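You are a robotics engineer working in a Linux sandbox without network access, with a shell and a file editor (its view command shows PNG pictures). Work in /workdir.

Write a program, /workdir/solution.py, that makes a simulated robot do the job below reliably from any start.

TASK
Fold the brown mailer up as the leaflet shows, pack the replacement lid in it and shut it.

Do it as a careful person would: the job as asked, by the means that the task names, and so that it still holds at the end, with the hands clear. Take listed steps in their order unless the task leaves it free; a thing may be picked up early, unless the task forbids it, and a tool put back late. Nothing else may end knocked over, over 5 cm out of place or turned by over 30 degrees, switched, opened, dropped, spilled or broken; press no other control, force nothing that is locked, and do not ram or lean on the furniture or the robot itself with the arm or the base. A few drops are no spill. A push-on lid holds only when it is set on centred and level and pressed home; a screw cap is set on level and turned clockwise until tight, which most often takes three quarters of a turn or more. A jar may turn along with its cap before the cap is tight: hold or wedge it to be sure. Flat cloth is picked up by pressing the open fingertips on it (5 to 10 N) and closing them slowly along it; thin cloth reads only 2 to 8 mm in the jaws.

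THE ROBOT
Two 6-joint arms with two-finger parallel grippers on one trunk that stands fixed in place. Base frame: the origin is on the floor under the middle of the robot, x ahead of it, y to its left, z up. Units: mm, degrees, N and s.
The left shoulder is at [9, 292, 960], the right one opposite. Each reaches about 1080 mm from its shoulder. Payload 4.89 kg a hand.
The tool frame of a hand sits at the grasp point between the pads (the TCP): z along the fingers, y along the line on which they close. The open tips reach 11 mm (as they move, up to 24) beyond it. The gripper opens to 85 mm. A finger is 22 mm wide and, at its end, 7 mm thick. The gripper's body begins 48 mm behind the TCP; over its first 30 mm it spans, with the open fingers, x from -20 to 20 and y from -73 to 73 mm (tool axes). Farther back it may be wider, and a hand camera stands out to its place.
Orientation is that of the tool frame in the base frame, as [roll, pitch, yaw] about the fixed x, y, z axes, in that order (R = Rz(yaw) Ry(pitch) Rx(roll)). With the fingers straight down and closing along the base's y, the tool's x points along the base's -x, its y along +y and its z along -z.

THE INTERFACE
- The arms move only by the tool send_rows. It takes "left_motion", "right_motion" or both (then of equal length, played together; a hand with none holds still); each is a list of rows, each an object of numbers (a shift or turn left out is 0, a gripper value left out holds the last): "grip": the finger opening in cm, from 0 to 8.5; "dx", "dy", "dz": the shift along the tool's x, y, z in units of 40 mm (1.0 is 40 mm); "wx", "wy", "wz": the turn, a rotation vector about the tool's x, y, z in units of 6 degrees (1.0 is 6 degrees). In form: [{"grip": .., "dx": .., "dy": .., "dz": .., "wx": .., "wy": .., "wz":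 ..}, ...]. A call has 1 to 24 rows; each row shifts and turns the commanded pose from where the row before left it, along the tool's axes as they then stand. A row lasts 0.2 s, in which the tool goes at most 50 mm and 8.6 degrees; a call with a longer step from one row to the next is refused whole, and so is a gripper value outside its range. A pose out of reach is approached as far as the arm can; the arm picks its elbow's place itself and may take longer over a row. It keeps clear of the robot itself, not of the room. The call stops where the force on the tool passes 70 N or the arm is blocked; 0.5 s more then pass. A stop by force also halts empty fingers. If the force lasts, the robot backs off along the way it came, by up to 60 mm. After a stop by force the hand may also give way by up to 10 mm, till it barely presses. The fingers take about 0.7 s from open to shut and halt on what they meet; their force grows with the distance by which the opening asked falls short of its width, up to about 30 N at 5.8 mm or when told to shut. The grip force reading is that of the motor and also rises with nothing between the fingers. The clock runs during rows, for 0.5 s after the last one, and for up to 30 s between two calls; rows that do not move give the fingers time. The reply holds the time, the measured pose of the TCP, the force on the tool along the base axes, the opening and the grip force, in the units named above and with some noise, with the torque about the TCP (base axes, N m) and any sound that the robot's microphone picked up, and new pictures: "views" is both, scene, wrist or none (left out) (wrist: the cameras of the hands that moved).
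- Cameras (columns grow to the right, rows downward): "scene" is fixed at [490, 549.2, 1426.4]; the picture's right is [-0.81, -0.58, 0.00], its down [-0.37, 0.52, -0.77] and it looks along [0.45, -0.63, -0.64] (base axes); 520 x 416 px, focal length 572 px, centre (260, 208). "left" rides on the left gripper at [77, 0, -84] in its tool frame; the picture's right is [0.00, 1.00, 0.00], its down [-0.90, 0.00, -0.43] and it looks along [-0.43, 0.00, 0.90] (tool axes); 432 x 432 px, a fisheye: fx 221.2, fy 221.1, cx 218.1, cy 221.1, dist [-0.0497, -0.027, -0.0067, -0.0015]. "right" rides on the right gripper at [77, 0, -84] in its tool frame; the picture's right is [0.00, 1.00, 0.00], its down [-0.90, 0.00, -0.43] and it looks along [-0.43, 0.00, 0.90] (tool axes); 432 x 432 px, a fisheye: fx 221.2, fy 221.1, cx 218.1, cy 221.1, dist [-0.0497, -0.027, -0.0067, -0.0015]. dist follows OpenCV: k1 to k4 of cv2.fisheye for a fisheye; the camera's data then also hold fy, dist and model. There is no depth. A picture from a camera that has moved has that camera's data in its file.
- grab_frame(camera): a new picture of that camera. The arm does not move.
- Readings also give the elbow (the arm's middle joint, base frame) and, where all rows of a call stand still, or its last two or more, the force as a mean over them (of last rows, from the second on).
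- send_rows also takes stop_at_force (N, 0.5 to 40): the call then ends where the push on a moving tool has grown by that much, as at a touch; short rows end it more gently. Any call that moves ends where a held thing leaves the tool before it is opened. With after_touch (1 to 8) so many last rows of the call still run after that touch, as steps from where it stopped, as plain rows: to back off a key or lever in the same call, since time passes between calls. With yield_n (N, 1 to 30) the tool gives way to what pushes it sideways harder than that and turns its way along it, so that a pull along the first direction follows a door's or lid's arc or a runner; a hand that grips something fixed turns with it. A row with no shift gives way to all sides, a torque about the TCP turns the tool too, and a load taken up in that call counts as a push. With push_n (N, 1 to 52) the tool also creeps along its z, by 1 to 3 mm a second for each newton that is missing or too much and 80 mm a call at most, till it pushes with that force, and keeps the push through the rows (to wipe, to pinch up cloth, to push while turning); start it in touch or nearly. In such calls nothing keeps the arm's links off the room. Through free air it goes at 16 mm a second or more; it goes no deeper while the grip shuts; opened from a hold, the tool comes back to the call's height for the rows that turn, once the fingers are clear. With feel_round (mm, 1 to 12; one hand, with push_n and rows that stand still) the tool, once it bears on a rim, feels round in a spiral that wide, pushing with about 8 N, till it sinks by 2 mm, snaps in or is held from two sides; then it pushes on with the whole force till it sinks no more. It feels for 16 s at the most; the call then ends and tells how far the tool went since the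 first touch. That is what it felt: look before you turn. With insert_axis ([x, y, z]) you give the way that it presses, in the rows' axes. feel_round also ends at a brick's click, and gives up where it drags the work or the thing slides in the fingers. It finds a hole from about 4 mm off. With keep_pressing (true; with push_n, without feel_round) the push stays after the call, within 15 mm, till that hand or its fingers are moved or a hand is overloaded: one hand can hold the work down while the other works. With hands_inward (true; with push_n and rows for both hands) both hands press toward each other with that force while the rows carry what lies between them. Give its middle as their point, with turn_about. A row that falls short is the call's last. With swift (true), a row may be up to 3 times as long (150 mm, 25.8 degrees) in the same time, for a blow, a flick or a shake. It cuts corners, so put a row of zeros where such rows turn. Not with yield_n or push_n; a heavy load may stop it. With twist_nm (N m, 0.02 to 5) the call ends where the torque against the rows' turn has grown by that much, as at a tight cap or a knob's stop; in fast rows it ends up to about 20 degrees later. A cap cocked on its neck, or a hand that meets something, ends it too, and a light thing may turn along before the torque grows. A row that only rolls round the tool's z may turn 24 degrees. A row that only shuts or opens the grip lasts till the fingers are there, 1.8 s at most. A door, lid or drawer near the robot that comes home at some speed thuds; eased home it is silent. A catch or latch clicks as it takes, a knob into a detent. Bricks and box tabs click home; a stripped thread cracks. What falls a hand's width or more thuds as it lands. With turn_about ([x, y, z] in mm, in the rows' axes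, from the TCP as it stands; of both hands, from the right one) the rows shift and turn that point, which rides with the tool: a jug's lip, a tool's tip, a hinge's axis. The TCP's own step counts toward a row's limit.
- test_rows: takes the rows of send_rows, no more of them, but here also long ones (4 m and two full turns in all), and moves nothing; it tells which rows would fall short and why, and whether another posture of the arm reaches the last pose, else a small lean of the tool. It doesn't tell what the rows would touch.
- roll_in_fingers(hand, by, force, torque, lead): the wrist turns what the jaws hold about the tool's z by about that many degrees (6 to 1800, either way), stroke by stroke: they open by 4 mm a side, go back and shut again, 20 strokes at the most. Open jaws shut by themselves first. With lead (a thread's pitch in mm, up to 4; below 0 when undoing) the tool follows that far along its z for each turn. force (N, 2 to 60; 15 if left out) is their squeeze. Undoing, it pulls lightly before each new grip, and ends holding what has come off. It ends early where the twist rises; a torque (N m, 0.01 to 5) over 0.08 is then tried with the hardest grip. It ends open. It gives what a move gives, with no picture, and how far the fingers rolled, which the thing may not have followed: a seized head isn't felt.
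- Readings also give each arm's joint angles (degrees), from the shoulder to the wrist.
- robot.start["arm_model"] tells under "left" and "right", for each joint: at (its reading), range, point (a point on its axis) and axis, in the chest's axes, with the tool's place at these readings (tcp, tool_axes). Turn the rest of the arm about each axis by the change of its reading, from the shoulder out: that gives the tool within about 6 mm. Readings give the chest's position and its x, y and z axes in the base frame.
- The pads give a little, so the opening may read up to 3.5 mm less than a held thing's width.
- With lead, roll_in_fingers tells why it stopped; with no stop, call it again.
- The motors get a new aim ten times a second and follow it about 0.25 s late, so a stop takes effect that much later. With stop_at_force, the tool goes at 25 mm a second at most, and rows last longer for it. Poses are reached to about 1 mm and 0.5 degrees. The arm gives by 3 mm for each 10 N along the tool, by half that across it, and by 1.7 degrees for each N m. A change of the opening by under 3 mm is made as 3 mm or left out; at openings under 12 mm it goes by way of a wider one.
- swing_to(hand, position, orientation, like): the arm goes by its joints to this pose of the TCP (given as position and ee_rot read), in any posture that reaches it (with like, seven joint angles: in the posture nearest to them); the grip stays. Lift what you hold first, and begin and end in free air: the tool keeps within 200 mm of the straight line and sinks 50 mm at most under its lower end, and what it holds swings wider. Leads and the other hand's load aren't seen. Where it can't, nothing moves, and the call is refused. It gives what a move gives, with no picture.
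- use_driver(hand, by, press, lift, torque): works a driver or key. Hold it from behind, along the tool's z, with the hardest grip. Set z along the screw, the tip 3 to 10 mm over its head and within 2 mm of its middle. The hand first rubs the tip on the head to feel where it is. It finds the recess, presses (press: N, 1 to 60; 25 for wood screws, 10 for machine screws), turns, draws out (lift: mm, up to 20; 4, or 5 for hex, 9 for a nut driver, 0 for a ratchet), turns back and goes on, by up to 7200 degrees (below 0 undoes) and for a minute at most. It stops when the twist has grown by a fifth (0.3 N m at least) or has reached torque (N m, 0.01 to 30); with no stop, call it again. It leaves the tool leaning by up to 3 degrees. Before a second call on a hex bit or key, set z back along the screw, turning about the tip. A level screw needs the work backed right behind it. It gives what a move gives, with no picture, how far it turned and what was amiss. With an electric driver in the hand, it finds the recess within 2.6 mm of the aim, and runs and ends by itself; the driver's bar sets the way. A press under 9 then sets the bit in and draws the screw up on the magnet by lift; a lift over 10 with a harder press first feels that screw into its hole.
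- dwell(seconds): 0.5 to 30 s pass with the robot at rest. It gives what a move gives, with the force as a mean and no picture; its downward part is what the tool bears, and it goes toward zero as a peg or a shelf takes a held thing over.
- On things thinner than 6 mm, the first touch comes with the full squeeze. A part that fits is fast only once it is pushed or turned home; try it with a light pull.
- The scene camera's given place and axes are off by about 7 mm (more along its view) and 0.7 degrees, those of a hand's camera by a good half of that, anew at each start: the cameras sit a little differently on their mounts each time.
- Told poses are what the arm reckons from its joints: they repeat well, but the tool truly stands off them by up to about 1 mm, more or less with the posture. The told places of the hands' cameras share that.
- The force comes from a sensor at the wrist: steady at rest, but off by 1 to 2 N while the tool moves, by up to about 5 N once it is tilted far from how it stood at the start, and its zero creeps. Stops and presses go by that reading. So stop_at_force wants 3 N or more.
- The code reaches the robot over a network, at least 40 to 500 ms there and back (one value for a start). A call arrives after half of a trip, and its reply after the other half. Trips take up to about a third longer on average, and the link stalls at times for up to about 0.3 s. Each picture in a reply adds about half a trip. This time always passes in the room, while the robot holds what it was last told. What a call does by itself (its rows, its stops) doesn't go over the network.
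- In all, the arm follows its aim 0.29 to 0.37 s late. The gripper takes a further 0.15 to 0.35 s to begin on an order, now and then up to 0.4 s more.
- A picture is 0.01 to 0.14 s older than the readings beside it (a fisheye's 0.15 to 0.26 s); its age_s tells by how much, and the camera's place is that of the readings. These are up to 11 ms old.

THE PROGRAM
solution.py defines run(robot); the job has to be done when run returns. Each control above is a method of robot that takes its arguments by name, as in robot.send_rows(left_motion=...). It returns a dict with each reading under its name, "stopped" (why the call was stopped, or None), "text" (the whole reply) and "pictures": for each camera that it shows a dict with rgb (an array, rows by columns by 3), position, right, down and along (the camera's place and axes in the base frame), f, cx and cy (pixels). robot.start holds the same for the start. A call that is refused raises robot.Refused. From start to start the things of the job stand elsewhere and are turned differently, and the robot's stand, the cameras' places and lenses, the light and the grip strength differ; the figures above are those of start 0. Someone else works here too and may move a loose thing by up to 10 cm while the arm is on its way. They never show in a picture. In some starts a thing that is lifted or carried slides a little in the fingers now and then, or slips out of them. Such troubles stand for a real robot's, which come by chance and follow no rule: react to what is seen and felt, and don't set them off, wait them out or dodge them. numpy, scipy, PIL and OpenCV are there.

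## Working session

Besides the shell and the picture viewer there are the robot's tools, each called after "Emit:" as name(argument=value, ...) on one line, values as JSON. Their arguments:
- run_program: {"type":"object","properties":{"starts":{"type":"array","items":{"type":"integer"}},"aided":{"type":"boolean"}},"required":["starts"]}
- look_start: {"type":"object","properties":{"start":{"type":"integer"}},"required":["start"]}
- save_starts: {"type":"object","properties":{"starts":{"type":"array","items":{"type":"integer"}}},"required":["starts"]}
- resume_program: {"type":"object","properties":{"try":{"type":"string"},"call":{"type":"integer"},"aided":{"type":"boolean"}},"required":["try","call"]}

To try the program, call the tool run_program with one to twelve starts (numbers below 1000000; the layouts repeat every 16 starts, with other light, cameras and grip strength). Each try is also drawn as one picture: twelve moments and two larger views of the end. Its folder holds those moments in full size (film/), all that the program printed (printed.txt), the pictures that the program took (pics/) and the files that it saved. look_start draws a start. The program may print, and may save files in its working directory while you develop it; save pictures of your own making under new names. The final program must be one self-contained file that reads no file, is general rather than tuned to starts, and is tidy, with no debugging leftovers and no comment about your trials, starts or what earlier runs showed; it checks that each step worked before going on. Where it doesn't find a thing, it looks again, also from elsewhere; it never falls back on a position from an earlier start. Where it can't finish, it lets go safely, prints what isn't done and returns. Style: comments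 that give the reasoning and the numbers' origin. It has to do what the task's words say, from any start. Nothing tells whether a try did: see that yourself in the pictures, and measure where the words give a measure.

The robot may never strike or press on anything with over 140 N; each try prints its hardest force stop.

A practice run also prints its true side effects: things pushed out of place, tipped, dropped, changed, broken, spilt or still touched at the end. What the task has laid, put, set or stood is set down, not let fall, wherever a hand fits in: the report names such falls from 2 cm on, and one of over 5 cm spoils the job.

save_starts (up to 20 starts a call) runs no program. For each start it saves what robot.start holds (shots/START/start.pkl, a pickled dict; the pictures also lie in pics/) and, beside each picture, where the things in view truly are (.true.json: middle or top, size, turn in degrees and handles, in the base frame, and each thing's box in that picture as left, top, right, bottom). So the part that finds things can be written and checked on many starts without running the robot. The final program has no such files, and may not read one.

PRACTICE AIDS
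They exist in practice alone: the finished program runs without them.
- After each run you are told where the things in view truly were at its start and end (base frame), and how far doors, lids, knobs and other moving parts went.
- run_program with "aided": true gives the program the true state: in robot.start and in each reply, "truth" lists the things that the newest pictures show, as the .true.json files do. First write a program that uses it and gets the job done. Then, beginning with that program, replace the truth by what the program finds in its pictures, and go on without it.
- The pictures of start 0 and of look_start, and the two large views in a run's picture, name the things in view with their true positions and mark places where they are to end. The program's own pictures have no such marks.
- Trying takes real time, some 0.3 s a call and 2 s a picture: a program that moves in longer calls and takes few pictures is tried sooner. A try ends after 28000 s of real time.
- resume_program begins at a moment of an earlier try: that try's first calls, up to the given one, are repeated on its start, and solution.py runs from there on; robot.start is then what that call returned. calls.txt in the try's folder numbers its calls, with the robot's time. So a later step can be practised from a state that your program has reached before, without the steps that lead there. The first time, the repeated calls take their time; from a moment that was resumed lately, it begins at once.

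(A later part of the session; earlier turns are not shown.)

```bash
cd /workdir && cat src/a_geo.py src/b_motion.py src/c_vision.py
```

```text
"""Fold a roll-end mailer from its flat blank, pack the replacement lid and shut it.

Box frame: origin on the table under the middle of the base panel, x to the right,
y from the front wall to the lid, z up.  Units are mm, degrees and N.
"""
import re

import cv2
import numpy as np
from scipy.optimize import least_squares
from scipy.spatial.transform import Rotation

X, Y, Z = np.eye(3)
TABLE = 740.0  # height of the table top


class Trouble(Exception):
    """A step could not be brought to its end."""


def vec(*v):
    return np.array(v, float)


def unit(v):
    return np.asarray(v, float) / np.linalg.norm(v)


def turn(axis, deg):
    return Rotation.from_rotvec(unit(axis) * np.radians(deg)).as_matrix()


def wrap(deg):
    return (deg + 180.0) % 360.0 - 180.0


def steps(a, b, step):
    """From a to b, both included, in equal steps no longer than step."""
    return np.linspace(a, b, int(np.ceil(abs(b - a) / step)) + 1)


# ---------------------------------------------------------------- the blank

CARD = 3.0  # thickness; the creases turn about its middle
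FRONT_Y, BACK_Y, LID_Y, FLAP_Y, FLAP_END = -56.5, 56.5, 114.7, 224.3, 276.0
SIDE_X, EAR_X, WING_X, TOP_X, INNER_X = 93.3, 89.8, 81.8, 151.4, 158.2


def _mirrored(half):
    return half + [(-x, y) for x, y in half[::-1]]


def _panels():
    """name: (parent, point on the crease, way out from it, convex outline), all as the blank lies flat.

    The outlines were measured on rectified close-ups of the blank.  A side's panels are named (part, +-1).
    """
    p = {
        'base': (None, None, None, _mirrored([(SIDE_X, FRONT_Y), (SIDE_X, BACK_Y)])),
        'front': ('base', (0, FRONT_Y), -Y, _mirrored([(90.5, -114.8), (90.5, FRONT_Y)])),
        'back': ('base', (0, BACK_Y), Y, _mirrored([(90.5, BACK_Y), (90.5, LID_Y)])),
        'lid': ('back', (0, LID_Y), Y, _mirrored([(83.2, LID_Y), (83.2, FLAP_Y)])),
        'flap': ('lid', (0, FLAP_Y), Y, _mirrored([(77.7, FLAP_Y), (77.7, 252), (75.9, 261.2), (70.7, 269),
                                                   (62.9, 274.2), (53.7, FLAP_END)])),
    }
    ear = [(EAR_X, 59), (140.5, 59), (143, 62), (143, 96.6), (118, 111), (EAR_X, 112.5)]
    wing = [(WING_X, 116.3), (95, 120), (106.5, 128), (120, 143.6), (131.6, 163.3), (131.6, 200.6), (WING_X, 218.1)]
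    for s in (1, -1):
        def side(outline, f=1):
            return [(s * x, f * y) for x, y in outline]

        def strip(x0, y0, x1, y1):
            return side([(x0, -y0), (x1, -y1), (x1, y1), (x0, y0)])

        p['front ear', s] = ('front', (s * EAR_X, -86), s * X, side(ear, -1))
        p['back ear', s] = ('back', (s * EAR_X, 86), s * X, side(ear))
        p['wing', s] = ('lid', (s * WING_X, 167), s * X, side(wing))
        p['outer', s] = ('base', (s * SIDE_X, 0), s * X, strip(SIDE_X, 57.7, TOP_X, 57.7))
        p['top', s] = (('outer', s), (s * TOP_X, 0), s * X, strip(TOP_X, 53.6, INNER_X, 53.5))
        p['inner', s] = (('top', s), (s * INNER_X, 0), s * X, strip(INNER_X, 53.5, 214.7, 51))
    return p


PANELS = _panels()


def placed(name, folds):
    """(Q, t) such that Q @ p + t is where the flat blank's point p of that panel is at these fold angles."""
    parent, point, out, _ = PANELS[name]
    if parent is None:
        return np.eye(3), np.zeros(3)
    Q, t = placed(parent, folds)
    own, pivot = turn(np.cross(out, Z), folds.get(name, 0.0)), vec(*point, CARD / 2)
    return Q @ own, Q @ (pivot - own @ pivot) + t


def on_panel(name, folds, x, y, z=CARD / 2):
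    Q, t = placed(name, folds)
    return Q @ vec(x, y, z) + t


def depth_in(outline, xy):
    """How far the points lie inside a convex outline; below 0 outside."""
    a = np.asarray(outline, float)
    edge = np.roll(a, -1, 0) - a
    normal = edge[:, ::-1] * [-1, 1] / np.linalg.norm(edge, axis=1)[:, None]
    normal *= np.sign(normal[0] @ (a.mean(0) - a[0]))
    return (xy @ normal.T - (a * normal).sum(1)).min(-1)


# ---------------------------------------------------------------- the gripper

def tip_length(opening):
    """How far the fingertips stand beyond the TCP: they swing on links of 57 mm."""
    return np.sqrt(57.15 ** 2 - (opening / 2 - 5) ** 2) - 33.3


def finger_points(opening):
    """Points on the long edges of the fingers' last 45 mm, in tool axes from the middle between the tips."""
    back = np.arange(0, 45, 0.5)
    thick = np.interp(back, [0, 5, 8, 38, 48], [6.5, 7, 13, 13, 30])
    wide = np.interp(back, [0, 2, 38, 45], [9.5, 11, 11, 13.5])
    return np.vstack([np.column_stack([sx * wide, sy * (opening / 2 + f * thick), -back])
                      for sx in (-1, 0, 1) for sy in (-1, 1) for f in (0, 1)])


def leaning(lean, toward, camera):
    """Tool axes: fingers down, the hand leant by lean toward that level way, its camera on the side camera."""
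    z = -(np.cos(np.radians(lean)) * Z + np.sin(np.radians(lean)) * unit(toward))
    x = unit(camera - z * (camera @ z))
    return np.column_stack([x, np.cross(z, x), z])


def pushing(name, folds, R, x, y):
    """Where the shut tips stand when they are under the point x, y of a panel and the fingers just bear on it."""
    Q, _ = placed(name, folds)
    points = finger_points(0) @ (Q.T @ R).T
    over = depth_in(PANELS[name][3], points[:, :2] + [x, y]) > 0
    return on_panel(name, folds, x, y, -points[over, 2].max())


# ---------------------------------------------------------------- moving the hands

class Frame:
    """A level frame on the table top."""

    def __init__(self, x=0.0, y=0.0, yaw=0.0):
        self.origin, self.yaw, self.axes = vec(x, y, TABLE), float(yaw), turn(Z, yaw)

    def out(self, p):
        return np.asarray(p, float) @ self.axes.T + self.origin

    def into(self, p):
        return (np.asarray(p, float) - self.origin) @ self.axes

    def moved(self, x=0.0, y=0.0, yaw=0.0):
        return Frame(*self.out([x, y, 0])[:2], self.yaw + yaw)


class Hand:
    """One arm.  Its poses are those of the middle between the fingertips, in the job's current box frame."""

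    def __init__(self, job, name):
        self.job, self.name = job, name
        self.opening = min(85.0, self.read('gripper_width'))
        self.sync()

    def read(self, what):
        return np.array(self.job.readings[f'{self.name}_{what}'], float)

    def measured(self):
        return self.read('position'), Rotation.from_euler('xyz', self.read('ee_rot'), degrees=True).as_matrix()

    def sync(self):
        """Rows are relative; an unloaded arm is where it was told to be, so its reading renews the bookkeeping."""
        self.aim = self.measured()

    def _in_box(self, pose):
        p, R = pose
        return self.job.box.into(p + R[:, 2] * tip_length(self.opening)), self.job.box.axes.T @ R

    @property
    def tip(self):
        return self._in_box(self.aim)[0]

    @property
    def axes(self):
        return self._in_box(self.aim)[1]

    @property
    def true_tip(self):
        return self._in_box(self.measured())[0]

    @property
    def force(self):
        return self.read('ft_force') @ self.job.box.axes

    def send(self, rows, **options):
        return self.job.note(self.job.robot.send_rows(**{f'{self.name}_motion': rows}, **options))

    def follow(self, way, mm=8.0, deg=4.0, carrying=False, **options):
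        """Goes through the (tip, axes[, opening]) of way at mm and deg a row; tells why it stopped, if it did."""
        box, (p, R), opening = self.job.box, self.aim, self.opening
        rows, after = [], []
        for k, (tip, axes, *grip) in enumerate(way):
            least = 1 + int(abs(grip[0] - opening) ** 0.5 * 0.7) if grip else 1  # rows that the fingers need
            opening = grip[0] if grip else opening
            R_end = box.axes @ axes
            p_end = box.out(tip) - R_end[:, 2] * tip_length(opening)
            spin = Rotation.from_matrix(R.T @ R_end).as_rotvec()
            n = max(least, int(np.ceil(max(np.linalg.norm(p_end - p) / mm, np.degrees(np.linalg.norm(spin)) / deg))))
            shift = (p_end - p) / n
            for _ in range(n):
                row = dict(zip(('dx', 'dy', 'dz', 'wx', 'wy', 'wz'),
                               map(float, [*R.T @ shift / 40, *np.degrees(spin) / n / 6])))
                if grip:
                    row['grip'] = opening / 10
                p, R = p + shift, R @ Rotation.from_rotvec(spin / n).as_matrix()
                rows.append(row)
                after.append(((p, R), opening, k))
        for i in range(0, len(rows), 24):
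            stopped = self.send(rows[i:i + 24], **options)['stopped']
            row = re.search(r'row (\d+)', stopped or '')
            self.aim, self.opening, k = after[i + int(row.group(1)) - 1 if row else min(i + 24, len(rows)) - 1]
            if stopped:
                self.sync()
                if 'left the tool' in stopped and not carrying:  # card that has only brushed the pads
                    return self.follow(way[k:], mm, deg, **options)
                return stopped
        return None

    def work(self, way, mm=8.0, deg=4.0):
        """Like follow, where a stop means that something is in the way."""
        stopped = self.follow(way, mm, deg)
        if stopped:
            raise Trouble(f'the {self.name} hand was stopped: {stopped}')

    def travel(self, *way):
        """Through free air to the last pose of way, with a check and a trim of where the hand has come to."""
        tip, axes = way[-1][:2]
        self.work([*way, (tip, axes)], 40, 8)
        for _ in range(3):
            self.sync()
            off = np.linalg.norm(self.tip - tip)
            if off < 0.5:
                return
            self.work([(tip, axes)] * 2, 20, 4)
        self.sync()
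        if np.linalg.norm(self.tip - tip) > 3:
            raise Trouble(f'the {self.name} hand cannot reach its place')

    def shift(self, by, mm=8.0):
        self.work([(self.tip + by, self.axes)], mm)

    def grip(self, opening):
        self.send([{'grip': opening / 10}] * 4)
        self.opening = opening
        return float(self.read('gripper_width'))

    def feel(self, by, force=3.0):
        """Creeps by that much at most; True if it touched something on the way."""
        return bool(self.follow([(self.tip + by, self.axes)], 2.0, stop_at_force=force))

    def bear(self, way, force, limit):
        """Steps along way until the resting hand pushes that much harder; False if limit mm did not get it there."""
        before, gone = self.force, 0.0
        while gone < limit:
            missing = force - (before - self.force) @ way
            if missing < 0.6:
                return True
            step = min(0.45 * missing, 3.0)  # the arm and fingers give by about 0.45 mm a newton
            self.shift(step * way)
            gone += step
        return False

    def pressing_way(self):
        """The arm is stiffest along the tool: a leaning hand has to creep a little backward to push straight down."""
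        return unit(-Z - 0.25 * self.axes[:, 2] * [1, 1, 0])

    def press(self, force):
        """Bears down with that force until this hand is moved again."""
        way = self.axes.T @ self.pressing_way()
        self.send([{}] * 5, push_n=force, keep_pressing=True, insert_axis=[float(v) for v in way])
        self.sync()


# ---------------------------------------------------------------- seeing

class View:
    def __init__(self, name, picture):
        self.name, self.picture = name, picture
```

```bash
cd /workdir && sed -n 1,340p src/d_job.py
```

```text
# ---------------------------------------------------------------- the job

BENCH_DEPTH = 35.0  # the base's middle lies this far behind the table's edge, so that 22 mm of the side walls overhang
ITEM_WIDTH = 59.0


class Job:
    def __init__(self, robot):
        self.robot, self.readings, self.box = robot, dict(robot.start), Frame()
        self.hands = {-1: Hand(self, 'left'), 1: Hand(self, 'right')}
        self.m = -1  # the side of the arm that is nearer to the work
        self.folds, self.clicks = {}, 0

    def note(self, reply):
        self.clicks += sum(line.count('click') for line in reply.get('text', '').splitlines() if line.startswith('heard'))
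        self.readings.update(reply)
        return reply

    def mark(self, what):
        pass

    @property
    def near(self):
        return self.hands[self.m]

    @property
    def far(self):
        return self.hands[-self.m]

    def arm_base(self, s):
        """The place of the arm's first, upright axis."""
        return vec(*self.robot.start['arm_model'][self.hands[s].name]['point'][0][:2], TABLE)

    def reach(self, s, point):
        return np.linalg.norm(np.asarray(point)[..., :2] - self.arm_base(s)[:2], axis=-1)

    def toward_arm(self, s, point):
        return unit((self.box.into(self.arm_base(s)) - point) * [1, 1, 0])

    def rest(self, s):
        """Takes a hand up and out of the other's way."""
        base = self.arm_base(s)
        way = turn(Z, -35 * s) @ unit(self.bench.origin - base) if s == self.m else turn(Z, 10 * s) @ self.bench.axes[:, 1]
        place = self.box.into(base + 510 * way)
        self.hands[s].travel((place + 280 * Z, leaning(0, Y, self.toward_arm(s, place))))

    # ------------------------------------------------------------ looking

    def look(self, s, eye, target, side):
        """A picture from eye; the tool points along the line of sight, which keeps the fingers off the target."""
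        hand, z = self.hands[s], unit(target - eye)
        x = unit(side - z * (side @ z))
        hand.travel((eye - 77 * x + (84 + tip_length(hand.opening)) * z, np.column_stack([x, np.cross(z, x), z])))
        self.note(self.robot.dwell(seconds=0.5))  # a picture is up to 0.26 s older than its camera's place
        return View(hand.name, self.note(self.robot.grab_frame(camera=hand.name))['pictures'][hand.name])

    def look_down(self, s, point, height=350):
        """From straight above a point, or as near to that as the arm gets with ease."""
        toward, far = self.toward_arm(s, point), self.reach(s, self.box.out(point))
        eye = vec(*point[:2], height) + toward * (far - np.clip(far, 330, 760))
        return self.look(s, eye, eye - Z, toward)

    def look_at_box(self):
        """Two slanting pictures, from above the box's left and right."""
        return [self.look(self.m, vec(x * self.m, 0, 372), vec(0, 10, 60), -Y) for x in (-130, 170)]

    # ------------------------------------------------------------ bringing the blank to the table's edge

    def place_blank(self):
        """Pushes the blank by its edges until it lies at the bench frame."""
        bases = {s: self.bench.into(self.arm_base(s))[:2] for s in self.hands}
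        deepest, pusher, slack = None, self.m, 1.0
        for _ in range(22):
            pose = vec(*self.bench.into(self.box.origin)[:2], wrap(self.box.yaw - self.bench.yaw))
            self.mark(f'push from {pose}')
            if abs(pose[0]) < 22 and abs(pose[1]) + 2.4 * abs(pose[2]) < 5.5:
                return self.rest(pusher)
            item = self.bench.into(self.item.origin)[:2]
            # The leaflet stands somewhere behind: the blank goes no deeper than it has lain.
            deepest = deepest or max(carried(pose, RIM)[:, 1].max(), FLAP_END + 50) + 8
            room = min(65.0, gap_to_blank(pose, item) - 3)

            def fingers(start):
                return carried(start, PUSH_POINTS), carried(chained(start, PUSH_STEPS[:, 1]), PUSH_POINTS)

            def reaches(s, start):
                far = np.linalg.norm(np.array(fingers(start)) - bases[s], axis=-1)
                return (far.min(0) > 340) & (far.max(0) < 900)

            def allowed(start):
                poses, (first, last) = chained(start, PUSH_STEPS), fingers(start)
                fine = (carried(poses[..., None, :], RIM)[..., 1].max(-1) < deepest)
                fine &= carried(poses, MIDDLE)[..., 1] > 25 - BENCH_DEPTH + 35
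                fine &= gap_to_blank(poses, item) > room
                on_or_off = (first[:, 1] > 15 - BENCH_DEPTH) | (np.maximum(first, last)[:, 1] < -30 - BENCH_DEPTH)
                return (fine.all(-1) & on_or_off & (np.linalg.norm(first - item, axis=-1) > 80)
                        & (reaches(1, start) | reaches(-1, start)))

            i = plan_push(pose, allowed)
            if i is None:
                break
            if not reaches(pusher, pose)[i] or (pusher != self.m and reaches(self.m, pose)[i]):
                self.rest(pusher)
                pusher = -pusher
            (edge, skew, length), before = PUSHES[i], self.box
            self.push_blank(pusher, edge, skew, length + slack)
            self.find_flat_blank(pusher)
            if length < 10:  # what a short push fell short by is added to the next
                gone = (before.into(self.box.out([*edge[:2], 0]))[:2] - edge[:2]) @ heading(edge[2])
                slack = np.clip(slack + 0.6 * (length - gone), 0, 5)
        raise Trouble('the blank could not be slid to the edge of the table')

    def push_blank(self, s, edge, skew, length):
        hand, point, inward = self.hands[s], vec(*edge[:2], 0.4), vec(*heading(edge[2]), 0)
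        if self.bench.into(self.box.out(point))[1] < -BENCH_DEPTH:
            point[2] = -7  # overhanging card droops
        # One of the shut fingers' four flat sides faces the edge: the one that leaves the camera toward the arm.
        k = max(range(4), key=lambda k: turn(Z, 90 * k) @ inward @ self.toward_arm(s, point))
        R = leaning(0, Y, turn(Z, 90 * k) @ inward)
        tip = point - inward * (6.5 if k % 2 else 11)
        start = tip - 9 * inward
        hand.travel((start + 110 * Z, R, 0), (start + 12 * Z, R))
        if hand.feel(-12 * Z, 3) and hand.true_tip[2] > start[2] + 1.4:
            hand.shift(110 * Z, 30)  # it has come down on the blank, which is not where it was
            return
        way = [(tip, R)]
        for n in steps(0, length, 12)[1:]:
            step = slide(edge, skew, n)
            way.append((np.append(carried(step, tip), tip[2]), turn(Z, step[2]) @ R))
        hand.work(way, 8, 3)
        end, R = way[-1]
        clear = end - 5 * turn(Z, step[2]) @ inward
        hand.work([(clear, R), (clear + 110 * Z, R)], 30)

    # ------------------------------------------------------------ the replacement lid

    def take_item(self, s, lean):
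        """Takes the lid by its round wall, across its lever, and lifts it."""
        hand = self.hands[s]
        middle = self.box.into(self.item.origin)
        lever = turn(Z, self.item.yaw - self.box.yaw) @ X
        ways = [turn(Z, a) @ (-Y if lean else self.toward_arm(s, middle)) for a in (0, 15, -15, 30, -30, 45, -45)]
        way = next(w for w in ways if abs(w @ lever) > 0.6)
        R = leaning(lean, way, way)
        tip = middle + (3 + 11 * np.sin(np.radians(lean))) * Z - way * 8 * np.tan(np.radians(lean))
        hand.travel((vec(*tip[:2], 280), R, 85), (tip + 60 * Z, R), (tip, R))
        hand.work([(tip, R, ITEM_WIDTH - 7)] * 6)
        width = float(hand.read('gripper_width'))
        self.mark(f'item gripped {width}')
        held = R.T @ (middle - tip)
        hand.shift(110 * Z, 20)
        return held

    def put_item(self, s, held, place, R):
        hand = self.hands[s]
        tip = place - R @ held
        hand.work([(tip + 110 * Z, R)], 25, 6)
        hand.travel((tip + 7 * Z, R))
        hand.feel(-14 * Z, 3)
        hand.work([(hand.tip, R, ITEM_WIDTH + 14)] * 5)
        hand.sync()
        hand.shift(-120 * R[:, 2], 25)

    def park_item(self):
        """Sets the lid aside if it lies where the blank has to go."""
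        pose = vec(*self.bench.into(self.box.origin)[:2], wrap(self.box.yaw - self.bench.yaw))
        item = self.bench.into(self.item.origin)[:2]
        gaps = gap_to_blank(np.outer(steps(0, 1, 0.1), pose), item)
        if gaps[0] > 100 and gaps.min() > gaps[-1] - 1:
            return
        if gaps.min() > 100:
            return
        self.recent = set(); p = self.box.into(self.item.origin); self.record('item', [self.look_down(self.m, p, 330), self.look_down(self.m, p, 200)])
        held = self.take_item(self.m, 0)
        place = self.box.into(self.bench.out([-self.m * 250, 225, 0]))
        self.put_item(self.m, held, place, self.near.axes)
        self.find_item(self.m)

    # ------------------------------------------------------------ folding

    def hold_base(self, s, x, y, R, force=32):
        """Sets the shut fingers on the base panel and keeps it pressed to the table."""
        hand = self.hands[s]
        tip = vec(x, y, CARD - (finger_points(0) @ R.T)[:, 2].min())
        hand.travel((tip + 8 * Z - 110 * R[:, 2], R, 0), (tip + 8 * Z, R))
        if not hand.feel(-16 * Z, 4):
            raise Trouble('the base panel was not felt')
        hand.press(force)

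    def let_go_base(self, s):
        hand = self.hands[s]
        hand.shift(-22 * hand.pressing_way(), 5)
        hand.sync()
        hand.shift(-110 * hand.axes[:, 2], 30)
        self.rest(s)

    def sweep(self, s, name, way, back_to):
        """Folds a panel along the poses of way, holds it while the crease sets and eases it back."""
        self.hands[s].work(way)
        self.note(self.robot.dwell(seconds=9))
        self.mark(f'{name} held')
        self.hands[s].work(way[:back_to:-1], 15)

    def overfold(self, s, name, R, x, y, first, last):
        """Folds the front or back wall far past upright, so that it springs back to upright.

        From 135 degrees on the ears bear on the side walls and have to be bent back.  That takes some 20 N,
        under which the arm gives, so the last part goes by the measured pose.
        """
        hand, angles = self.hands[s], steps(first, last, 6)
        way = [(pushing(name, {name: a}, R, x, y), R) for a in angles]
        hand.work(way)
        down = placed(name, {name: last})[0] @ Z
        for _ in range(6):
            missing = min((way[-1][0] - hand.true_tip) @ down, 0.4 * (30 + hand.force @ down))
            hand.work([(hand.tip + 0.7 * missing * down, R)] * 8, 3)
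        self.mark(f'{name} held {hand.true_tip} {way[-1][0]}')
        return [pose for pose, a in zip(way, angles) if a > 72][::-1]

    def pinch_flap(self, x):
        """Gets the flap, which lies flat on the table, upright between the fingers; False if it slipped away."""
        hand, R = self.near, leaning(7, Y, self.m * X)  # at 7 degrees the inner finger clears the card
        crease, outward = vec(x, FLAP_Y, 0), R[:, 1] * np.sign(R[1, 1])

        def arc(start, angle, rise):
            """The flap's edge sticks to the pad, so the hand has to go round the crease with it."""
            arm = vec(0, FLAP_END - FLAP_Y, 0) if rise else start + hand.opening / 2 * outward - crease
            arm = turn(X, rise) @ arm
            hand.work([(start + turn(X, a) @ arm - arm, R) for a in steps(0, angle, 5)], 2)

        # First the very tip, riding on the table, lifts the edge and leaves the flap ajar.
        start = vec(x, FLAP_END + 7, 8) - 15 * outward
        hand.travel((start + 100 * Z, R, 30), (start, R))
        if not hand.feel(-14 * Z, 4):
            raise Trouble('the table was not felt')
        hand.shift(-0.3 * Z)
        if hand.bear(-Y, 9, 22):
            self.mark('edge')
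            arc(hand.tip, 55, 0)
            self.note(self.robot.dwell(seconds=3))
            self.mark('flap lifted')
        # Then the middle of the pad takes it further, and shutting the fingers sets it upright.
        start = vec(x, FLAP_END + 8, 4) - 28 * outward
        hand.travel((vec(x, FLAP_END - 18, 52), R), (start + 55 * Z, R, 56), (start, R))
        if hand.bear(-Y, 3.5, 24):
            self.mark('edge 2')
            arc(hand.tip, 38, 20)
            self.mark('flap up')
            tip = crease + R[:, 2] / R[2, 2] * (hand.tip[2] - 3)
            hand.work([(tip, R, 30)] * 3 + [(tip, R, 0)] * 5)
            self.mark('flap gripped')
            if hand.read('gripper_width') > 1.5:
                return True
        hand.work([(hand.tip + 60 * Z, R, 30)], 10)
        return False

    def pull_up_back(self):
        """Swings the pinched flap over the back crease with a light pull, which keeps the lid in line."""
        hand, hinge = self.near, vec(self.near.tip[0], BACK_Y, CARD / 2)
        held = (hand.tip[2] - CARD / 2) / -hand.axes[2, 2]
        radius, rest = hand.tip[1] + held * hand.axes[1, 2] - BACK_Y, hand.force * [0, 0, 1]

        def pose(angle):
            R = leaning(7 - angle / 8, Y, self.m * X)
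            return hinge + radius * turn(X, angle) @ Y - held * R[:, 2], R

        for angle in range(0, 120, 15):
            pull = (rest - hand.force) @ turn(X, angle) @ Y
            radius += np.clip(0.5 * (3.5 - pull), -4, 1.2)
            hand.work([pose(angle + a) for a in (5, 10, 15)], 10)
        self.note(self.robot.dwell(seconds=7))
        self.mark(f'chain {pull:.1f} {radius:.1f}')
        hand.work([pose(a) for a in steps(115, 80, 10)], 15)
        hand.grip(40)
        hand.sync()
        hand.shift(45 * Z, 20)

    def raise_back(self):
        m, hand = self.m, self.near
        way = unit(self.toward_arm(-m, 0 * Z) - Y)
        self.hold_base(-m, -m * 15, -5, leaning(55, way, way))
        if not any(self.pinch_flap(x) for x in (0, 25, -25, 0)):
            raise Trouble('the flap could not be lifted off the table')
        self.pull_up_back()
        self.mark('chain free')
        R = leaning(32, Y, m * X)
        hand.travel((vec(m * 60, 150, 265), leaning(0, Y, m * X), 0), (vec(m * 60, 235, 200), leaning(5, Y, m * X)),
                    (vec(m * 20, 215, 60), leaning(18, Y, m * X)), (vec(m * 20, 120, 35), R))
        back = self.overfold(m, 'back', R, m * 20, BACK_Y + 45, 60, 153)
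        hand.work(back + [(vec(m * 20, 100, 50), R)], 15)
        self.mark('back done')
        hand.travel((vec(m * 60, 140, 60), R), (vec(m * 220, 130, 200), leaning(10, Y, m * X)))
        self.rest(m)
        self.let_go_base(-m)

    def raise_front(self):
        m, hand = self.m, self.far
        self.hold_base(m, m * 45, 24, leaning(30, vec(m, -0.6, 0), -Y))
        R, x, y = leaning(45, -Y, -Y), -m * 40, FRONT_Y - 45
        first = pushing('front', {}, R, x, y)
        hand.travel((first + vec(0, -45, 60), R, 0), (first + vec(0, -45, -3), R), (first + vec(0, 0, -3), R))
        back = self.overfold(-m, 'front', R, x, y, 0, 149)
        hand.work(back + [(back[-1][0] - 60 * R[:, 2], R)], 15)
        self.mark('front done')
        self.rest(-m)
        self.let_go_base(m)

    def worker(self, side):
        """The hand that can lean out over that side: its own, unless that arm is at full stretch already."""
        return side if self.reach(side, self.bench.origin) < 905 else -side

    def steady_base(self, s, x):
        """Hand s holds the base down, from over the front wall."""
        self.hold_base(s, x, 27, leaning(42, -Y, -Y))

    def square_wall(self, s, name, R, x, y):
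        """Folding the ears leaves their wall leaning out; pushes it back until the ears stand on the base."""
        hand = self.hands[s]
        start, end = (pushing(name, {name: angle}, R, x, y) for angle in (62, 104))
        hand.travel((start, R))
        if not hand.feel(end - start, 3.5):
            raise Trouble(f'the {name} wall was not felt')
        self.mark(f'{name} squared {hand.true_tip} {pushing(name, {name: 92}, R, x, y)}')
        hand.work([(start, R)], 6)

    def fold_ears(self, side, last):
        s = self.worker(side)
        hand, mirror = self.hands[s], vec(side, 1, 1)

        def axes(lean, toward, camera=-100):
            return leaning(lean, mirror * [*heading(toward), 0], mirror * [*heading(camera), 0])

        def pose(x, y, z, *tilt):
            return vec(x, y, z) * mirror, axes(*tilt)

        def on_ear(wall, y, angle, *tilt):
            name, R = (f'{wall} ear', side), axes(*tilt)
            # Past 90 degrees the push leans the wall outward a little.
```

```bash
cd /workdir && sed -n 340,640p src/d_job.py; cat dev.py; cat src/b2_push.py; cat cam.py sheet.py
```

```text
            # Past 90 degrees the push leans the wall outward a little.
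            return pushing(name, {wall: np.interp(angle, [90, 150], [89, 81]), name: angle}, R, side * 127, y), R

        waiting = pose(160, -20, 270, 20, 0, -80)
        hand.travel((*waiting, 0))
        self.steady_base(-s, -side * (38 if side == self.m else 70))  # the far side's ears come first
        tilt = 15 if s == side == self.m else 28, 10, -63  # the near arm is folded up tightly on its own side
        hand.travel(pose(150, -60, 130, *tilt), pose(152, -95, 70, *tilt), pose(140, -106, 30, *tilt),
                    pose(118, -106, 20, *tilt))
        self.sweep(s, 'front ear', [on_ear('front', -78, a, *tilt) for a in steps(-32, 154, 8)], 13)
        self.mark('front ear done')
        if last:
            hand.travel(pose(118, -45, 85, *tilt), pose(85, -90, 80, *tilt))
            self.square_wall(s, 'front', axes(*tilt), side * 74, FRONT_Y - 44)
            hand.travel(pose(85, -90, 85, *tilt))
        # The hand's lean swings round with the back ear, and its narrow side faces the wing above it.
        camera = (0, -62) if s == side else (-170, -102)
        hand.travel(pose(140, -30, 100, 25, 0, -90), pose(168, 30, 90, 28, 0, camera[0]),
                    pose(160, 75, 50, 32, 10, camera[0]), pose(146, 104, 28, 36, 25, camera[0]),
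                    pose(120, 104, 22, 42, 32, camera[0]))
        marks = -20, 10, 45, 85, 150
        self.sweep(s, 'back ear', [on_ear('back', 78, a, np.interp(a, [60, 150], [42, 32]),
                                          np.interp(a, marks, [30, 18, -4, -25, -32]), np.interp(a, [50, 130], camera))
                                   for a in steps(-32, 154, 8)], 13)
        hand.work([pose(135, 15, 60, 30, -5, camera[1]), pose(150, -10, 120, 22, 0, -90)], 15)
        self.mark('back ear done')
        if last:
            around = [pose(215, 20, 130, 10, 0, -60), pose(215, 170, 110, 12, 60, -10), pose(150, 195, 50, 22, 85, 0),
                      pose(45, 165, 32, 28, 90, 0), pose(40, 112, 30, 42, 90, 0)]
            hand.travel(*around)
            self.square_wall(s, 'back', around[-1][1], side * 40, BACK_Y + 35)
            hand.travel(*around[::-1])
        hand.travel(waiting)
        self.let_go_base(-s)
        self.rest(s)

    def raise_side(self, side):
        """Lifts an outer side wall by its front edge, where that overhangs the table."""
        way = vec(-0.3 * side, -1, 0) if side == self.m else -Y  # keeps the near wrist off its own shoulder
        hand, name, R = self.hands[side], ('outer', side), leaning(36, way, -Y)
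        first = pushing(name, {}, R, side * 135, -57)
        waiting = first + vec(0, -10, 130), leaning(25, way, -Y)
        hand.travel((*waiting, 0))
        self.steady_base(-side, -side * 36)
        hand.travel((first + vec(0, -22, 30), R), (first + vec(0, -18, -3), R), (first - 3 * Z, R))
        self.sweep(side, name, [(pushing(name, {name: a}, R, side * 135, -57), R) for a in steps(0, 90, 6)], 5)
        hand.shift(-25 * Y, 15)
        self.mark('outer done')
        hand.travel(waiting)
        self.let_go_base(-side)
        self.rest(side)

    def grip_wall(self, s, side):
        """Hand s takes a finished side wall from above; the shutting jaws also draw the box square."""
        hand, R = self.hands[s], leaning(30, -Y, -Y)
        tip = vec(side * 90, 8, 36)
        hand.travel((tip - 130 * R[:, 2], R, 40), (tip, R))
        hand.work([(tip, R, 0)] * 2)
        if not 6 < hand.read('gripper_width') < 13:
            raise Trouble('the side wall is not between the fingers')

    def let_go_wall(self, s):
        hand = self.hands[s]
        hand.work([(hand.tip, hand.axes, 40)])
        hand.sync()
        hand.shift(-130 * hand.axes[:, 2], 30)
        self.rest(s)

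    def roll_side(self, side, second):
        """Rolls the inner wall over the ears and latches its tabs in the base."""
        s = self.worker(side)
        hand, mirror = self.hands[s], vec(side, 1, 1)

        def pad(at, x, z, lean, width):
            """The inner (at = -1) or outer (at = 1) pad's tip at x, z."""
            across = vec(np.cos(np.radians(lean)), 0, -np.sin(np.radians(lean)))
            return (vec(x, 0, z) - at * width / 2 * across) * mirror, leaning(lean, side * X, -Y), width

        def roll_over():
            """The inner finger gets under the slanting, straight wall, stands it up and lays its upper half level."""
            hand.travel(pad(-1, 222, 150, 10, 46), pad(-1, 222, 45, 10, 46))
            hand.work([pad(-1, *p, 46) for p in ((180, 48, 12), (160, 75, 16), (140, 92, 22), (122, 100, 26), (101, 101, 30))])
            hand.work([pad(-1, x, z, 30, 46) for x, z in ((85, 101), (70, 95), (60, 82), (56, 66))], 5)

        def catch_again():
            """A wall that has sprung back is a hook: the outer pad stands it up under the inner finger."""
            hand.travel(pad(1, 185, 130, 20, 70), pad(1, 165, 25, 40, 70))
            hand.work([pad(1, 112, 25, 40, 70), pad(1, 101, 33, 38, 66), pad(1, 95.5, 40, 32, 52)], 5)

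        waiting = pad(-1, 150, 270, 12, 46)
        hand.travel(waiting)
        if second:
            self.grip_wall(-s, -side)
        else:
            self.steady_base(-s, -side * 38)
        for entry in (roll_over, catch_again, catch_again):
            self.clicks = 0
            entry()
            self.mark('inner level')
            for z, lean, width in ((32, 25, 46), (24, 20, 42), (16, 13, 37), (12, 6, 32)):
                hand.work([pad(1, 95.5, z + 3, lean, width)] * 2 + [pad(1, 95.5, z, lean, width)], 3, 2)
            self.mark('inner down')
            # The tabs now meet the base.  Pinched right behind them they slide on, and prise the top strip up.
            for z in np.arange(12, 19, 0.7):
                width = float(hand.read('gripper_width'))
                if width < 12:
                    break
                tip, R, _ = pad(1, 96.5, z, 0, width - 2)
                hand.work([(tip, R, max(width - 6, 0))] * 4, 3, 2)
            self.mark('tabs over')
            hand.work([pad(-1, 87, 20, -2, 24), pad(-1, 87, 29, -2, 24)], 2)
            if self.clicks < 2:  # the inner pad alone wipes down the wall, and so draws the tabs into their slots
                hand.bear(side * X, 12, 16)
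                hand.shift(-19 * Z, 2)
            self.mark('tabs in')
            hand.work([pad(-1, 80, 12, 0, 24), pad(-1, 78, 80, 0, 24)], 12)
            R = leaning(-6, side * X, -Y)
            for y in (0, -28, 28):
                hand.travel((vec(side * 86, y, 82), R, 0), (vec(side * 86, y, 70), R))
                hand.feel(-14 * Z, 3)
                hand.bear(-Z, 18, 14)
                self.mark(f'pressed {self.clicks}')
                hand.shift(25 * Z)
                if self.clicks != 1:
                    break
            hand.travel(waiting)
            if self.clicks >= 2:
                break
        else:
            raise Trouble('the tabs of a side wall did not click home')
        if second:
            self.let_go_wall(-s)
        else:
            self.let_go_base(-s)
        self.rest(s)

    def fold_wing(self, side):
        """One finger sweeps the wing round, the other comes behind the lid, and the jaws squeeze the two together."""
        s = self.worker(side)
        hand, (Q, t) = self.hands[s], placed('lid', {'back': 89, 'lid': -6})

        def pose(angle, behind=None, out=0):
            """The front pad's leading corner is 40 mm out on the wing, 52 mm above the lid's crease."""
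            lean = np.radians(np.interp(angle, [20, 110], [25, 47]))  # the palm has to pass the lid's edge
            along = -vec(side * np.sin(lean), np.cos(lean), 0)  # in the flat blank's axes
            inward = vec(-side * np.cos(lean), np.sin(lean), 0)
            R = Q @ np.column_stack([inward, np.cross(along, inward), along])
            x, z = turn(Z, angle)[:2, :2] @ [40, -CARD / 2] + [WING_X + out, CARD / 2]
            width = 54 if behind is None else z + behind
            return Q @ (vec(side * x, LID_Y + 52, z - width / 2) - 11 * inward) + t, R, width

        waiting = vec(side * 200, 80, 250), leaning(15, side * X, -side * X), 54
        hand.travel(waiting)
        self.steady_base(-s, -side * 12)
        start = pose(-45)
        hand.travel((start[0] + vec(side * 40, 0, 70), *start[1:]), start)
        hand.work([pose(a) for a in steps(-45, 45, 10)], 6)
        self.mark('wing half')
        hand.work([pose(a) for a in steps(45, 92, 10)], 6)
        self.mark('wing square')
        squeeze = [pose(*p) for p in ((100, 6), (112, 2), (125, 1), (138, 0), (150, 0), (161, 0))]
        hand.work(squeeze, 4)
        self.note(self.robot.dwell(seconds=9))
        self.mark('wing held')
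        hand.work([pose(125, 3), pose(100, 8), pose(75), pose(60, out=30)], 8)
        self.mark('wing done')
        hand.travel(waiting)
        self.let_go_base(-s)
        self.rest(s)

    def fold_flap(self):
        """Pinches the flap from above and folds it; the lid leans back meanwhile, as the hand cannot turn that far."""
        m, hand = self.m, self.near

        def pose(lid, flap, width, above=24):
            Q, t = placed('flap', {'back': 89, 'lid': lid, 'flap': flap})
            R = Q @ np.column_stack([m * X, np.cross(-Y, m * X), -Y])
            return Q @ vec(m * 40, FLAP_Y + above, CARD / 2) + t, R, width

        waiting = pose(-6, 3, 60, 95)
        hand.travel(waiting)
        self.grip_wall(-m, -m)
        hand.travel(pose(-6, 3, 60))
        hand.work([pose(-6, 3, 0)] * 2)
        if not 1 < hand.read('gripper_width') < 5:
            raise Trouble('the flap is not between the fingers')
        self.mark('flap pinched')
        hand.work([pose(-6 - 60 * k, 3 + 113 * k, 0) for k in steps(0, 1, 0.08)], 6)
        self.note(self.robot.dwell(seconds=9))
        self.mark('flap held')
        hand.work([pose(-66 + 74 * k, 116 - 70 * k, 0) for k in steps(0, 1, 0.08)], 6)
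        self.note(self.robot.dwell(seconds=8))  # just past upright, the lid forgets that it was bent back
        self.mark('flap eased')
        hand.work([pose(-2, 54, 0), pose(-2, 54, 40), pose(-2, 54, 40, 80)], 10)
        self.mark('flap done')
        hand.travel(waiting)
        self.far.work([(self.far.tip + 36 * Y, self.far.axes)] * 2, 4)  # the box no longer needs to overhang
        self.box = self.box.moved(0, 36)
        self.let_go_wall(-m)
        self.rest(m)

    def pack_item(self):
        s = min(self.hands, key=lambda s: self.reach(s, self.item.origin))
        self.recent = set(); p = self.box.into(self.item.origin); self.record('item', [self.look_down(s, p, 380), self.look_down(s, p, 200)]); self.hands[s].shift(180 * Z, 30)
        hand, R = self.hands[s], leaning(17, -Y, -Y)  # leaning, the hand passes under the flap
        tip = vec(0, -2, CARD) - R @ self.take_item(s, 17)
        hand.work([(hand.tip + (290 - hand.tip[2]) * Z, hand.axes)], 30)
        hand.work([(vec(s * 60, -80, 290), R), (vec(0, -70, 170), R), (tip + vec(0, -14, 72), R), (tip + 30 * Z, R)], 25, 6)
        self.mark('item over')
        hand.travel((tip + 7 * Z, R))
        hand.feel(-14 * Z, 3)
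        self.mark('item down')
        hand.work([(hand.tip, R, ITEM_WIDTH + 14)] * 5)
        hand.sync()
        hand.work([(hand.tip + vec(0, -14, 72), R), (vec(0, -70, 170), R), (vec(s * 60, -80, 290), R)], 25)
        self.rest(s)

    def lid_pose(self, ajar, flap, on_flap=0.0):
        """The point of the outer face that far along the flap from its crease, with the lid ajar by that angle."""
        return on_panel('flap', {'back': 90, 'lid': 90 - ajar, 'flap': flap}, 0, FLAP_Y + on_flap, 0)

    def lower_lid(self):
        """Brings the lid down with the flap outside, so that it stays half shut.

        The fingertips bear on the flap next to its crease, so steeply that the box neither slides nor tips.
        """
        hand, R = self.near, leaning(0, Y, -Y)

        def pose(ajar):
            """The tips' front edge is on the flap; when that has come level, they cover the ridge."""
            edge, ridge = self.lid_pose(ajar, 62, 12.5), self.lid_pose(ajar, 0)
            return vec(0, min(edge[1] + 10, ridge[1] + (-2 if ajar < 62 else 9)), max(edge[2], ridge[2] + 1)), R

        first = pose(104)[0]
        hand.travel((first + 100 * Z, R, 0), (first + 15 * Z, R))
        hand.work([pose(a) for a in steps(104, 60, 5)], 5)
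        self.mark('lid 60')
        hand.work([pose(a) for a in steps(60, 14, 5)], 5)
        self.note(self.robot.dwell(seconds=9))
        self.mark('lid 14')
        hand.work([pose(a) for a in steps(14, 55, 8)], 6)
        hand.shift(60 * Z, 20)
        self.mark('lid lowered')

    def tuck_flap(self):
        """One hand backs the box; the edge of the other's front pad curls the flap in over the front wall."""
        m, back, front = self.m, self.near, self.far
        R = leaning(18, vec(m * 0.82, 0.57, 0), m * X)  # leaning aside keeps its elbow off the other wrist
        points = finger_points(0) @ R.T
        stop = vec(0, BACK_Y + CARD / 2, 46) - min(points[points[:, 2] < 14], key=lambda p: p[1])
        around = [(stop + vec(m * 30, 30, 160), R), (stop + 20 * Y + 20 * Z, R), (stop + 8 * Y, R), (stop, R)]
        back.travel(*around)
        self.mark('backed')
        R = leaning(25, -Y, -Y)

        def pose(ajar, flap):
            return self.lid_pose(ajar, flap, 35) + 10 * R[:, 0], R

        def on_lid(ajar):
            return on_panel('lid', {'back': 90, 'lid': 90 - ajar}, 0, FLAP_Y - 8, 0) - 10 * R[:, 0], R

        first = pose(52, 55)
        aside = vec(-m * 170, -110, 190), R, 36
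        front.travel(aside, (first[0] + vec(-m * 90, -20, 10), R), first)
        for way in (((42, 64), (35, 70)), ((32, 77), (31, 86)), ((32, 97), (34, 109)), ((28, 109), (24, 107))):
            front.work([pose(*p) for p in way], 3)
            self.mark(f'tuck {way[-1]}')
        front.work([(front.tip + vec(0, -14, 3), R), (front.tip + vec(0, -14, 58), R), on_lid(32)], 8)
        self.mark('tucked')
        front.work([on_lid(a) for a in steps(32, 5, 5)], 4)
        self.mark('nearly shut')
        front.feel(-18 * Z, 4)
        self.mark(f'touch {front.true_tip - on_lid(0)[0]}')
        front.bear(-Z, 6, 10)
        self.note(self.robot.dwell(seconds=9))
        self.mark(f'pressed {front.true_tip - on_lid(0)[0]}')
        front.shift(15 * Z, 3)
        self.mark('released')
        front.work([(front.tip + vec(0, -20, 60), R), aside], 30)
        self.rest(-m)
        back.travel(*around[::-1])
        self.rest(m)

    def finish(self):
        self.park_item()
        self.place_blank()
        self.mark('STEP placed')
        m = self.m
        self.recent = set()
        self.record('calib', [self.look(m, vec(x, y, z), vec(x, y, 0), turn(Z, a) @ -Y) for x, y, z, a in ((0, 40, 330, 0), (0, 60, 300, -80), (0, 60, 260, 80))] + self.look_at_box())
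        self.rest(m)
        for step, *how in ((self.raise_back,), (self.raise_front,), (self.fold_ears, -m, False), (self.fold_ears, m, True),
                           (self.raise_side, m), (self.raise_side, -m), (self.roll_side, -m, False), (self.roll_side, m, True),
                           (self.fold_wing, -m), (self.fold_wing, m), (self.fold_flap,), (self.pack_item,),
                           (self.lower_lid,), (self.tuck_flap,)):
            step(*how)
            self.mark(f'STEP {step.__name__} {how}')
            self.find_box(f'{step.__name__} {how}')
import sys,glob,pickle
sys.path.insert(0,'/workdir')
for f in sorted(glob.glob('/workdir/src/*.py')): exec(compile(open(f).read(),f,'exec'))
np.set_printoptions(precision=1, suppress=True, linewidth=200)
def log(*a):
    with open('log.txt','a') as f: print(*a,file=f)
NAMES={'front wall':'front','back wall':'back','lid':'lid','tuck flap':'flap'}
for w,s in (('left',-1),('right',1)):
    for a,b in (('front ear','front ear'),('back ear','back ear'),('lid wing','wing'),('outer wall','outer'),('wall top','top'),('inner wall','inner')): NAMES[w+' '+a]=(b,s)
def short(k): return k if isinstance(k,str) else 'LxR'[k[1]+1]+''.join(w[0] for w in k[0].split())
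def truth_of(rep):
    tr=rep.get('truth') or []
    if isinstance(tr,dict): tr=tr.get('things',[])
    return {t['name'].replace('brown mailer ',''):t for t in tr}
def true_frame(T,ang):
    A=[];Bp=[]
    for n,k in NAMES.items():
        if n not in T: continue
        par=PANELS[k][0]; ok=True; q=par
        while q!='base':
            ok&=q in ang; q=PANELS[q][0]
        if not ok or (not isinstance(k,str) and k[0] in('front ear','back ear','wing')): continue
        A.append(on_panel(par,ang,*PANELS[k][1])[:2]); Bp.append(T[n]['pivot'][:2])
    m=T.get('brown mailer')
    if m is None and len(A)<2: return None
    y0=0
    if m: A.append([0,0]); Bp.append(m['centre'][:2]); y0=m['yaw']
    A=np.array(A);Bp=np.array(Bp,float)
    def res(v):
        r=(A@turn(Z,v[2])[:2,:2].T+v[:2]-Bp).ravel()
        return np.append(r,wrap(v[2]-y0) if m else 0)
    return Frame(*least_squares(res,[*Bp.mean(0),y0]).x)
class Dev(Job):
    quiet=(); only=()
    brief=('push from',)
    def __init__(s,robot):
        s.T={}; s.ang={}; s.n=0; s.data=[]; s.recent=set()
        super().__init__(robot); s.note(robot.start); s.n=0
    def note(s,rep):
        s.n+=1
        T=truth_of(rep)
        if T: s.recent|=set(T); s.T.update(T); s.fresh=T; s.ang.update({NAMES[n]:t['now'] for n,t in T.items() if n in NAMES})
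        if rep.get('stopped') and 'changed by as much' not in rep['stopped']: log('   STOP',rep['stopped'][:120])
        for l in rep.get('text','').split('\n'):
            if any(w in l.lower() for w in ('sound','click','thud','short','heard')): log('   TEXT',l[:160])
        return super().note(rep)
    def truth(s,cams=('scene','left','right')):
        T={}
        for c in cams:
            rep=s.note(s.robot.grab_frame(camera=c)); T.update(truth_of(rep))
        return T,{NAMES[n]:t['now'] for n,t in T.items() if n in NAMES}
    def mark(s,what):
        if any(q in what for q in s.quiet) or (s.only and not any(q in what for q in s.only)): return
        if any(q in what for q in s.brief): return log('#%d'%s.n,what)
        T,ang=s.truth(); f=true_frame(T,ang)
        off='' if f is None else '%s %.1f'%(s.box.into(f.origin)[:2],wrap(f.yaw-s.box.yaw))
        tl=T.get('brown mailer',{}).get('tilt',0)
        log('#%d %s: off %s%s |'%(s.n,what,off,' tilt %d z%s'%(tl,[T[k]['pivot'][2] for k in('front wall','back wall','left outer wall','right outer wall') if k in T]) if tl else ''),' '.join('%s=%.0f'%(short(k),v) for k,v in sorted(ang.items(),key=lambda kv:short(kv[0])) if abs(v)>1.5),'|',
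            ' '.join('%s F%s w%.1f'%(h.name[0],np.round(h.force).astype(int),h.read('gripper_width')) for h in s.hands.values()))
    def true_box(s):
        T,ang=s.truth(); s.box=true_frame(T,ang); s.folds=ang; return s.box
    def record(s,tag,views):
        T,ang=s.truth(('scene',)); T=s.T; f=true_frame({k:v for k,v in T.items() if k in s.recent},s.ang)
        s.data.append(dict(tag=tag,views=[(v.name,v.picture) for v in views],box=(*f.origin[:2],f.yaw),prior=(*s.box.origin[:2],s.box.yaw),folds=dict(s.ang),fresh=[NAMES[k] for k in s.recent if k in NAMES],item=T.get('replacement lid')))
        pickle.dump(s.data,open('data.pkl','wb')); s.box=f
    def find_flat_blank(s,h):
        s.true_box(); s.recent=set(); s.record('flat',[s.look_down(h,vec(*MIDDLE,0))])
    def find_box(s,tag=''):
        s.recent=set(); s.record(tag,s.look_at_box()); s.rest(s.m)
    def find_item(s,h):
        s.truth(); t=s.T['replacement lid']; s.item=Frame(*t['centre'][:2],t['yaw']); s.item=s.item.moved(-7*ITEMSIGN)
    def setup(s):
        s.true_box(); s.bench=stand(s.box.origin)
        if 'replacement lid' in s.T: s.find_item(0)
ITEMSIGN=-1
def stand(c):
    if c[1]>300 or c[0]+c[1]<0: 
        o=vec(790,90,0)+340*unit([-1,1,0])+(35+5)*unit([1,1,0]); return Frame(o[0],o[1],-45)
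    return Frame(590+35,250,-90)
def probe(j,hand,tip,R,w=0):
    p,R0=hand.aim; Re=j.box.axes@R; pe=j.box.out(tip)-Re[:,2]*tip_length(w)
    row=dict(zip(('dx','dy','dz','wx','wy','wz'),map(float,[*R0.T@(pe-p)/40,*np.degrees(Rotation.from_matrix(R0.T@Re).as_rotvec())/6])))
    return j.robot.test_rows(**{hand.name+'_motion':[row]})['text'],pe,Re


# ---------------------------------------------------------------- sliding the flat blank

def depth_in_blank(xy):
    return np.max([depth_in(panel[3], xy) for panel in PANELS.values()], 0)


def outline_points(step):
    """Points about step apart on the flat blank's outer edge, and the outward normals there."""
    points, normals = [], []
    for panel in PANELS.values():
        corners = np.array(panel[3], float)
        for a, b in zip(corners, np.roll(corners, -1, 0)):
            n = max(1, round(np.linalg.norm(b - a) / step))
            out = unit((b - a)[::-1] * [1, -1])
            out *= np.sign(out @ (a - corners.mean(0)))
            for p in a + np.outer((np.arange(n) + 0.5) / n, b - a):
                if depth_in_blank(p + 5 * out) < -1:
                    points.append(p)
                    normals.append(out)
    return np.array(points), np.array(normals)


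RIM = outline_points(25)[0]
SHEET = np.mgrid[-219:220:6, -117:280:6].reshape(2, -1).T.astype(float)
SHEET = SHEET[depth_in_blank(SHEET) > -1]
MIDDLE = SHEET.mean(0)  # centre of weight, and so of the table's friction
SPREAD = np.linalg.norm(SHEET - MIDDLE, axis=1).mean()  # friction's mean lever about that centre

# Places on straight edges where a fingertip has room: x, y and the heading of the inward normal (right half).
_EDGES = [(0, FLAP_END, 270), (38, FLAP_END, 270), (108, 208.9, 251), (131.6, 182, 180), (143, 82, 180),
          (190, 52.1, 268), (214.7, 0, 180), (190, -52.1, 92), (143, -82, 180), (72, -114.8, 90), (30, -114.8, 90)]
EDGES = _EDGES + [(-x, y, 180 - a) for x, y, a in _EDGES[1:]]


def heading(deg):
    return np.stack([np.cos(np.radians(deg)), np.sin(np.radians(deg))], -1)


def carried(pose, xy):
    """Points xy of a body at the level pose (x, y, yaw); both broadcast."""
    c, s = np.moveaxis(heading(pose[..., 2]), -1, 0)
    return np.stack([pose[..., 0] + c * xy[..., 0] - s * xy[..., 1], pose[..., 1] + s * xy[..., 0] + c * xy[..., 1]], -1)


def chained(pose, step):
    return np.concatenate([carried(pose, step), (pose[..., 2] + step[..., 2])[..., None]], -1)


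def slide(edge, skew, length):
    """The blank's step when a fingertip that sticks to an edge pushes it that far, skew degrees off the normal.

    Sliding friction lets a body shift along the force and spin by the torque over SPREAD squared.
    """
    lever, force = vec(*edge[:2]) - MIDDLE, heading(edge[2] + skew)
    spin = (lever[0] * force[1] - lever[1] * force[0]) / SPREAD ** 2 + 1e-9
    angle = spin * length / np.linalg.norm(force + spin * vec(-lever[1], lever[0]))
    pivot = MIDDLE + vec(-force[1], force[0]) / spin
    return np.append(pivot - carried(vec(0, 0, np.degrees(angle)), pivot), np.degrees(angle))


# Skews stay well inside the 20 degrees at which a fingertip slips on card.
PUSHES = [(e, k, n) for e in EDGES for k in (-11, 0, 11) for n in (2, 4, 6, 9, 13, 18, 25, 35, 50, 70, 95, 125, 160)]
PUSH_STEPS = np.array([[slide(e, k, n * part) for part in (0.5, 1)] for e, k, n in PUSHES])
PUSH_POINTS = np.array([e[:2] for e, _, _ in PUSHES], float)


def off_goal(pose):
    """Distance from the working place; along the table's edge it matters least."""
    return np.sqrt((pose[..., 0] / 5) ** 2 + pose[..., 1] ** 2 + (2.7 * pose[..., 2]) ** 2)


def gap_to_blank(pose, point):
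    """Distance from a point to the flat blank at each pose."""
    back = np.concatenate([np.zeros_like(pose[..., :2]), -pose[..., 2:]], -1)
    local = carried(back, point - pose[..., :2])
    return np.linalg.norm(local[..., None, :] - RIM, axis=-1).min(-1)


def plan_push(pose, allowed):
    """The first of the up to three pushes that end nearest to the pose (0, 0, 0); allowed(pose) masks PUSHES."""
    best, beam = (np.inf, None), [(pose, None, 0.0)]
    for _ in range(3):
        found = []
        for start, first, spent in beam:
            ends = chained(start, PUSH_STEPS[:, 1])
            # A push is worth about 2 mm, and a tenth of its way goes wrong.
            cost = spent + 2 + 0.02 * np.array([n for _, _, n in PUSHES])
            total = np.where(allowed(start), off_goal(ends) + cost, np.inf)
            for edge in np.split(np.arange(len(PUSHES)), len(EDGES)):
                for i in edge[np.argsort(total[edge])[:3]]:
                    if np.isfinite(total[i]):
                        found.append((total[i], ends[i], i if first is None else first, cost[i]))
        found.sort(key=lambda f: f[0])
        if found and found[0][0] < best[0]:
            best = (found[0][0], found[0][2])
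        beam = [f[1:] for f in found[:60]]
    return best[1]
import numpy as np, cv2
def project(pic, P):
    P=np.asarray(P,float)
    d=P-np.asarray(pic['position'],float)
    x=d@np.asarray(pic['right'],float); y=d@np.asarray(pic['down'],float); z=d@np.asarray(pic['along'],float)
    if pic.get('model')=='fisheye':
        r=np.hypot(x,y); th=np.arctan2(r,z); k=pic['dist']; t2=th*th
        td=th*(1+t2*(k[0]+t2*(k[1]+t2*(k[2]+t2*k[3]))))
        s=td/np.maximum(r,1e-9)
        u=pic['cx']+pic['f']*x*s; v=pic['cy']+pic['fy']*y*s
        bad=th>1.35
    else:
        u=pic['cx']+pic['f']*x/z; v=pic['cy']+pic['f']*y/z; bad=z<=0
    u=np.where(bad,-1e4,u); v=np.where(bad,-1e4,v)
    return np.stack([u,v],-1)
def warp(pic,P):
    uv=project(pic,P).astype(np.float32)
    return cv2.remap(pic['rgb'],uv[...,0]-0.5,uv[...,1]-0.5,cv2.INTER_LINEAR)
import sys,glob,json,cv2,numpy as np
# sheet.py run a b [cams] : contact sheet of pictures a..b (python slice over each camera's pictures)
run,a,b=sys.argv[1],int(sys.argv[2]),int(sys.argv[3]) or None; cams=sys.argv[4].split(',') if len(sys.argv)>4 else ['scene','left','right']
rows=[]
for c in cams:
    ims=[]
    for f in sorted(glob.glob(f'runs/{run}/pics/*_{c}.png'),key=lambda f:int(f.split('/')[-1].split('_')[0]))[a:b]:
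        im=cv2.imread(f); im=cv2.resize(im,(int(im.shape[1]*330/im.shape[0]),330)); im=im[:,(im.shape[1]-330)//2:][:,:330].copy()
        cv2.putText(im,f.split('/')[-1][:-4],(4,14),0,.5,(0,255,255)); ims.append(im)
    if ims: rows.append(np.hstack(ims))
w=max(r.shape[1] for r in rows)
cv2.imwrite('my/a.png',np.vstack([np.pad(r,((0,0),(0,w-r.shape[1]),(0,0))) for r in rows]))
```

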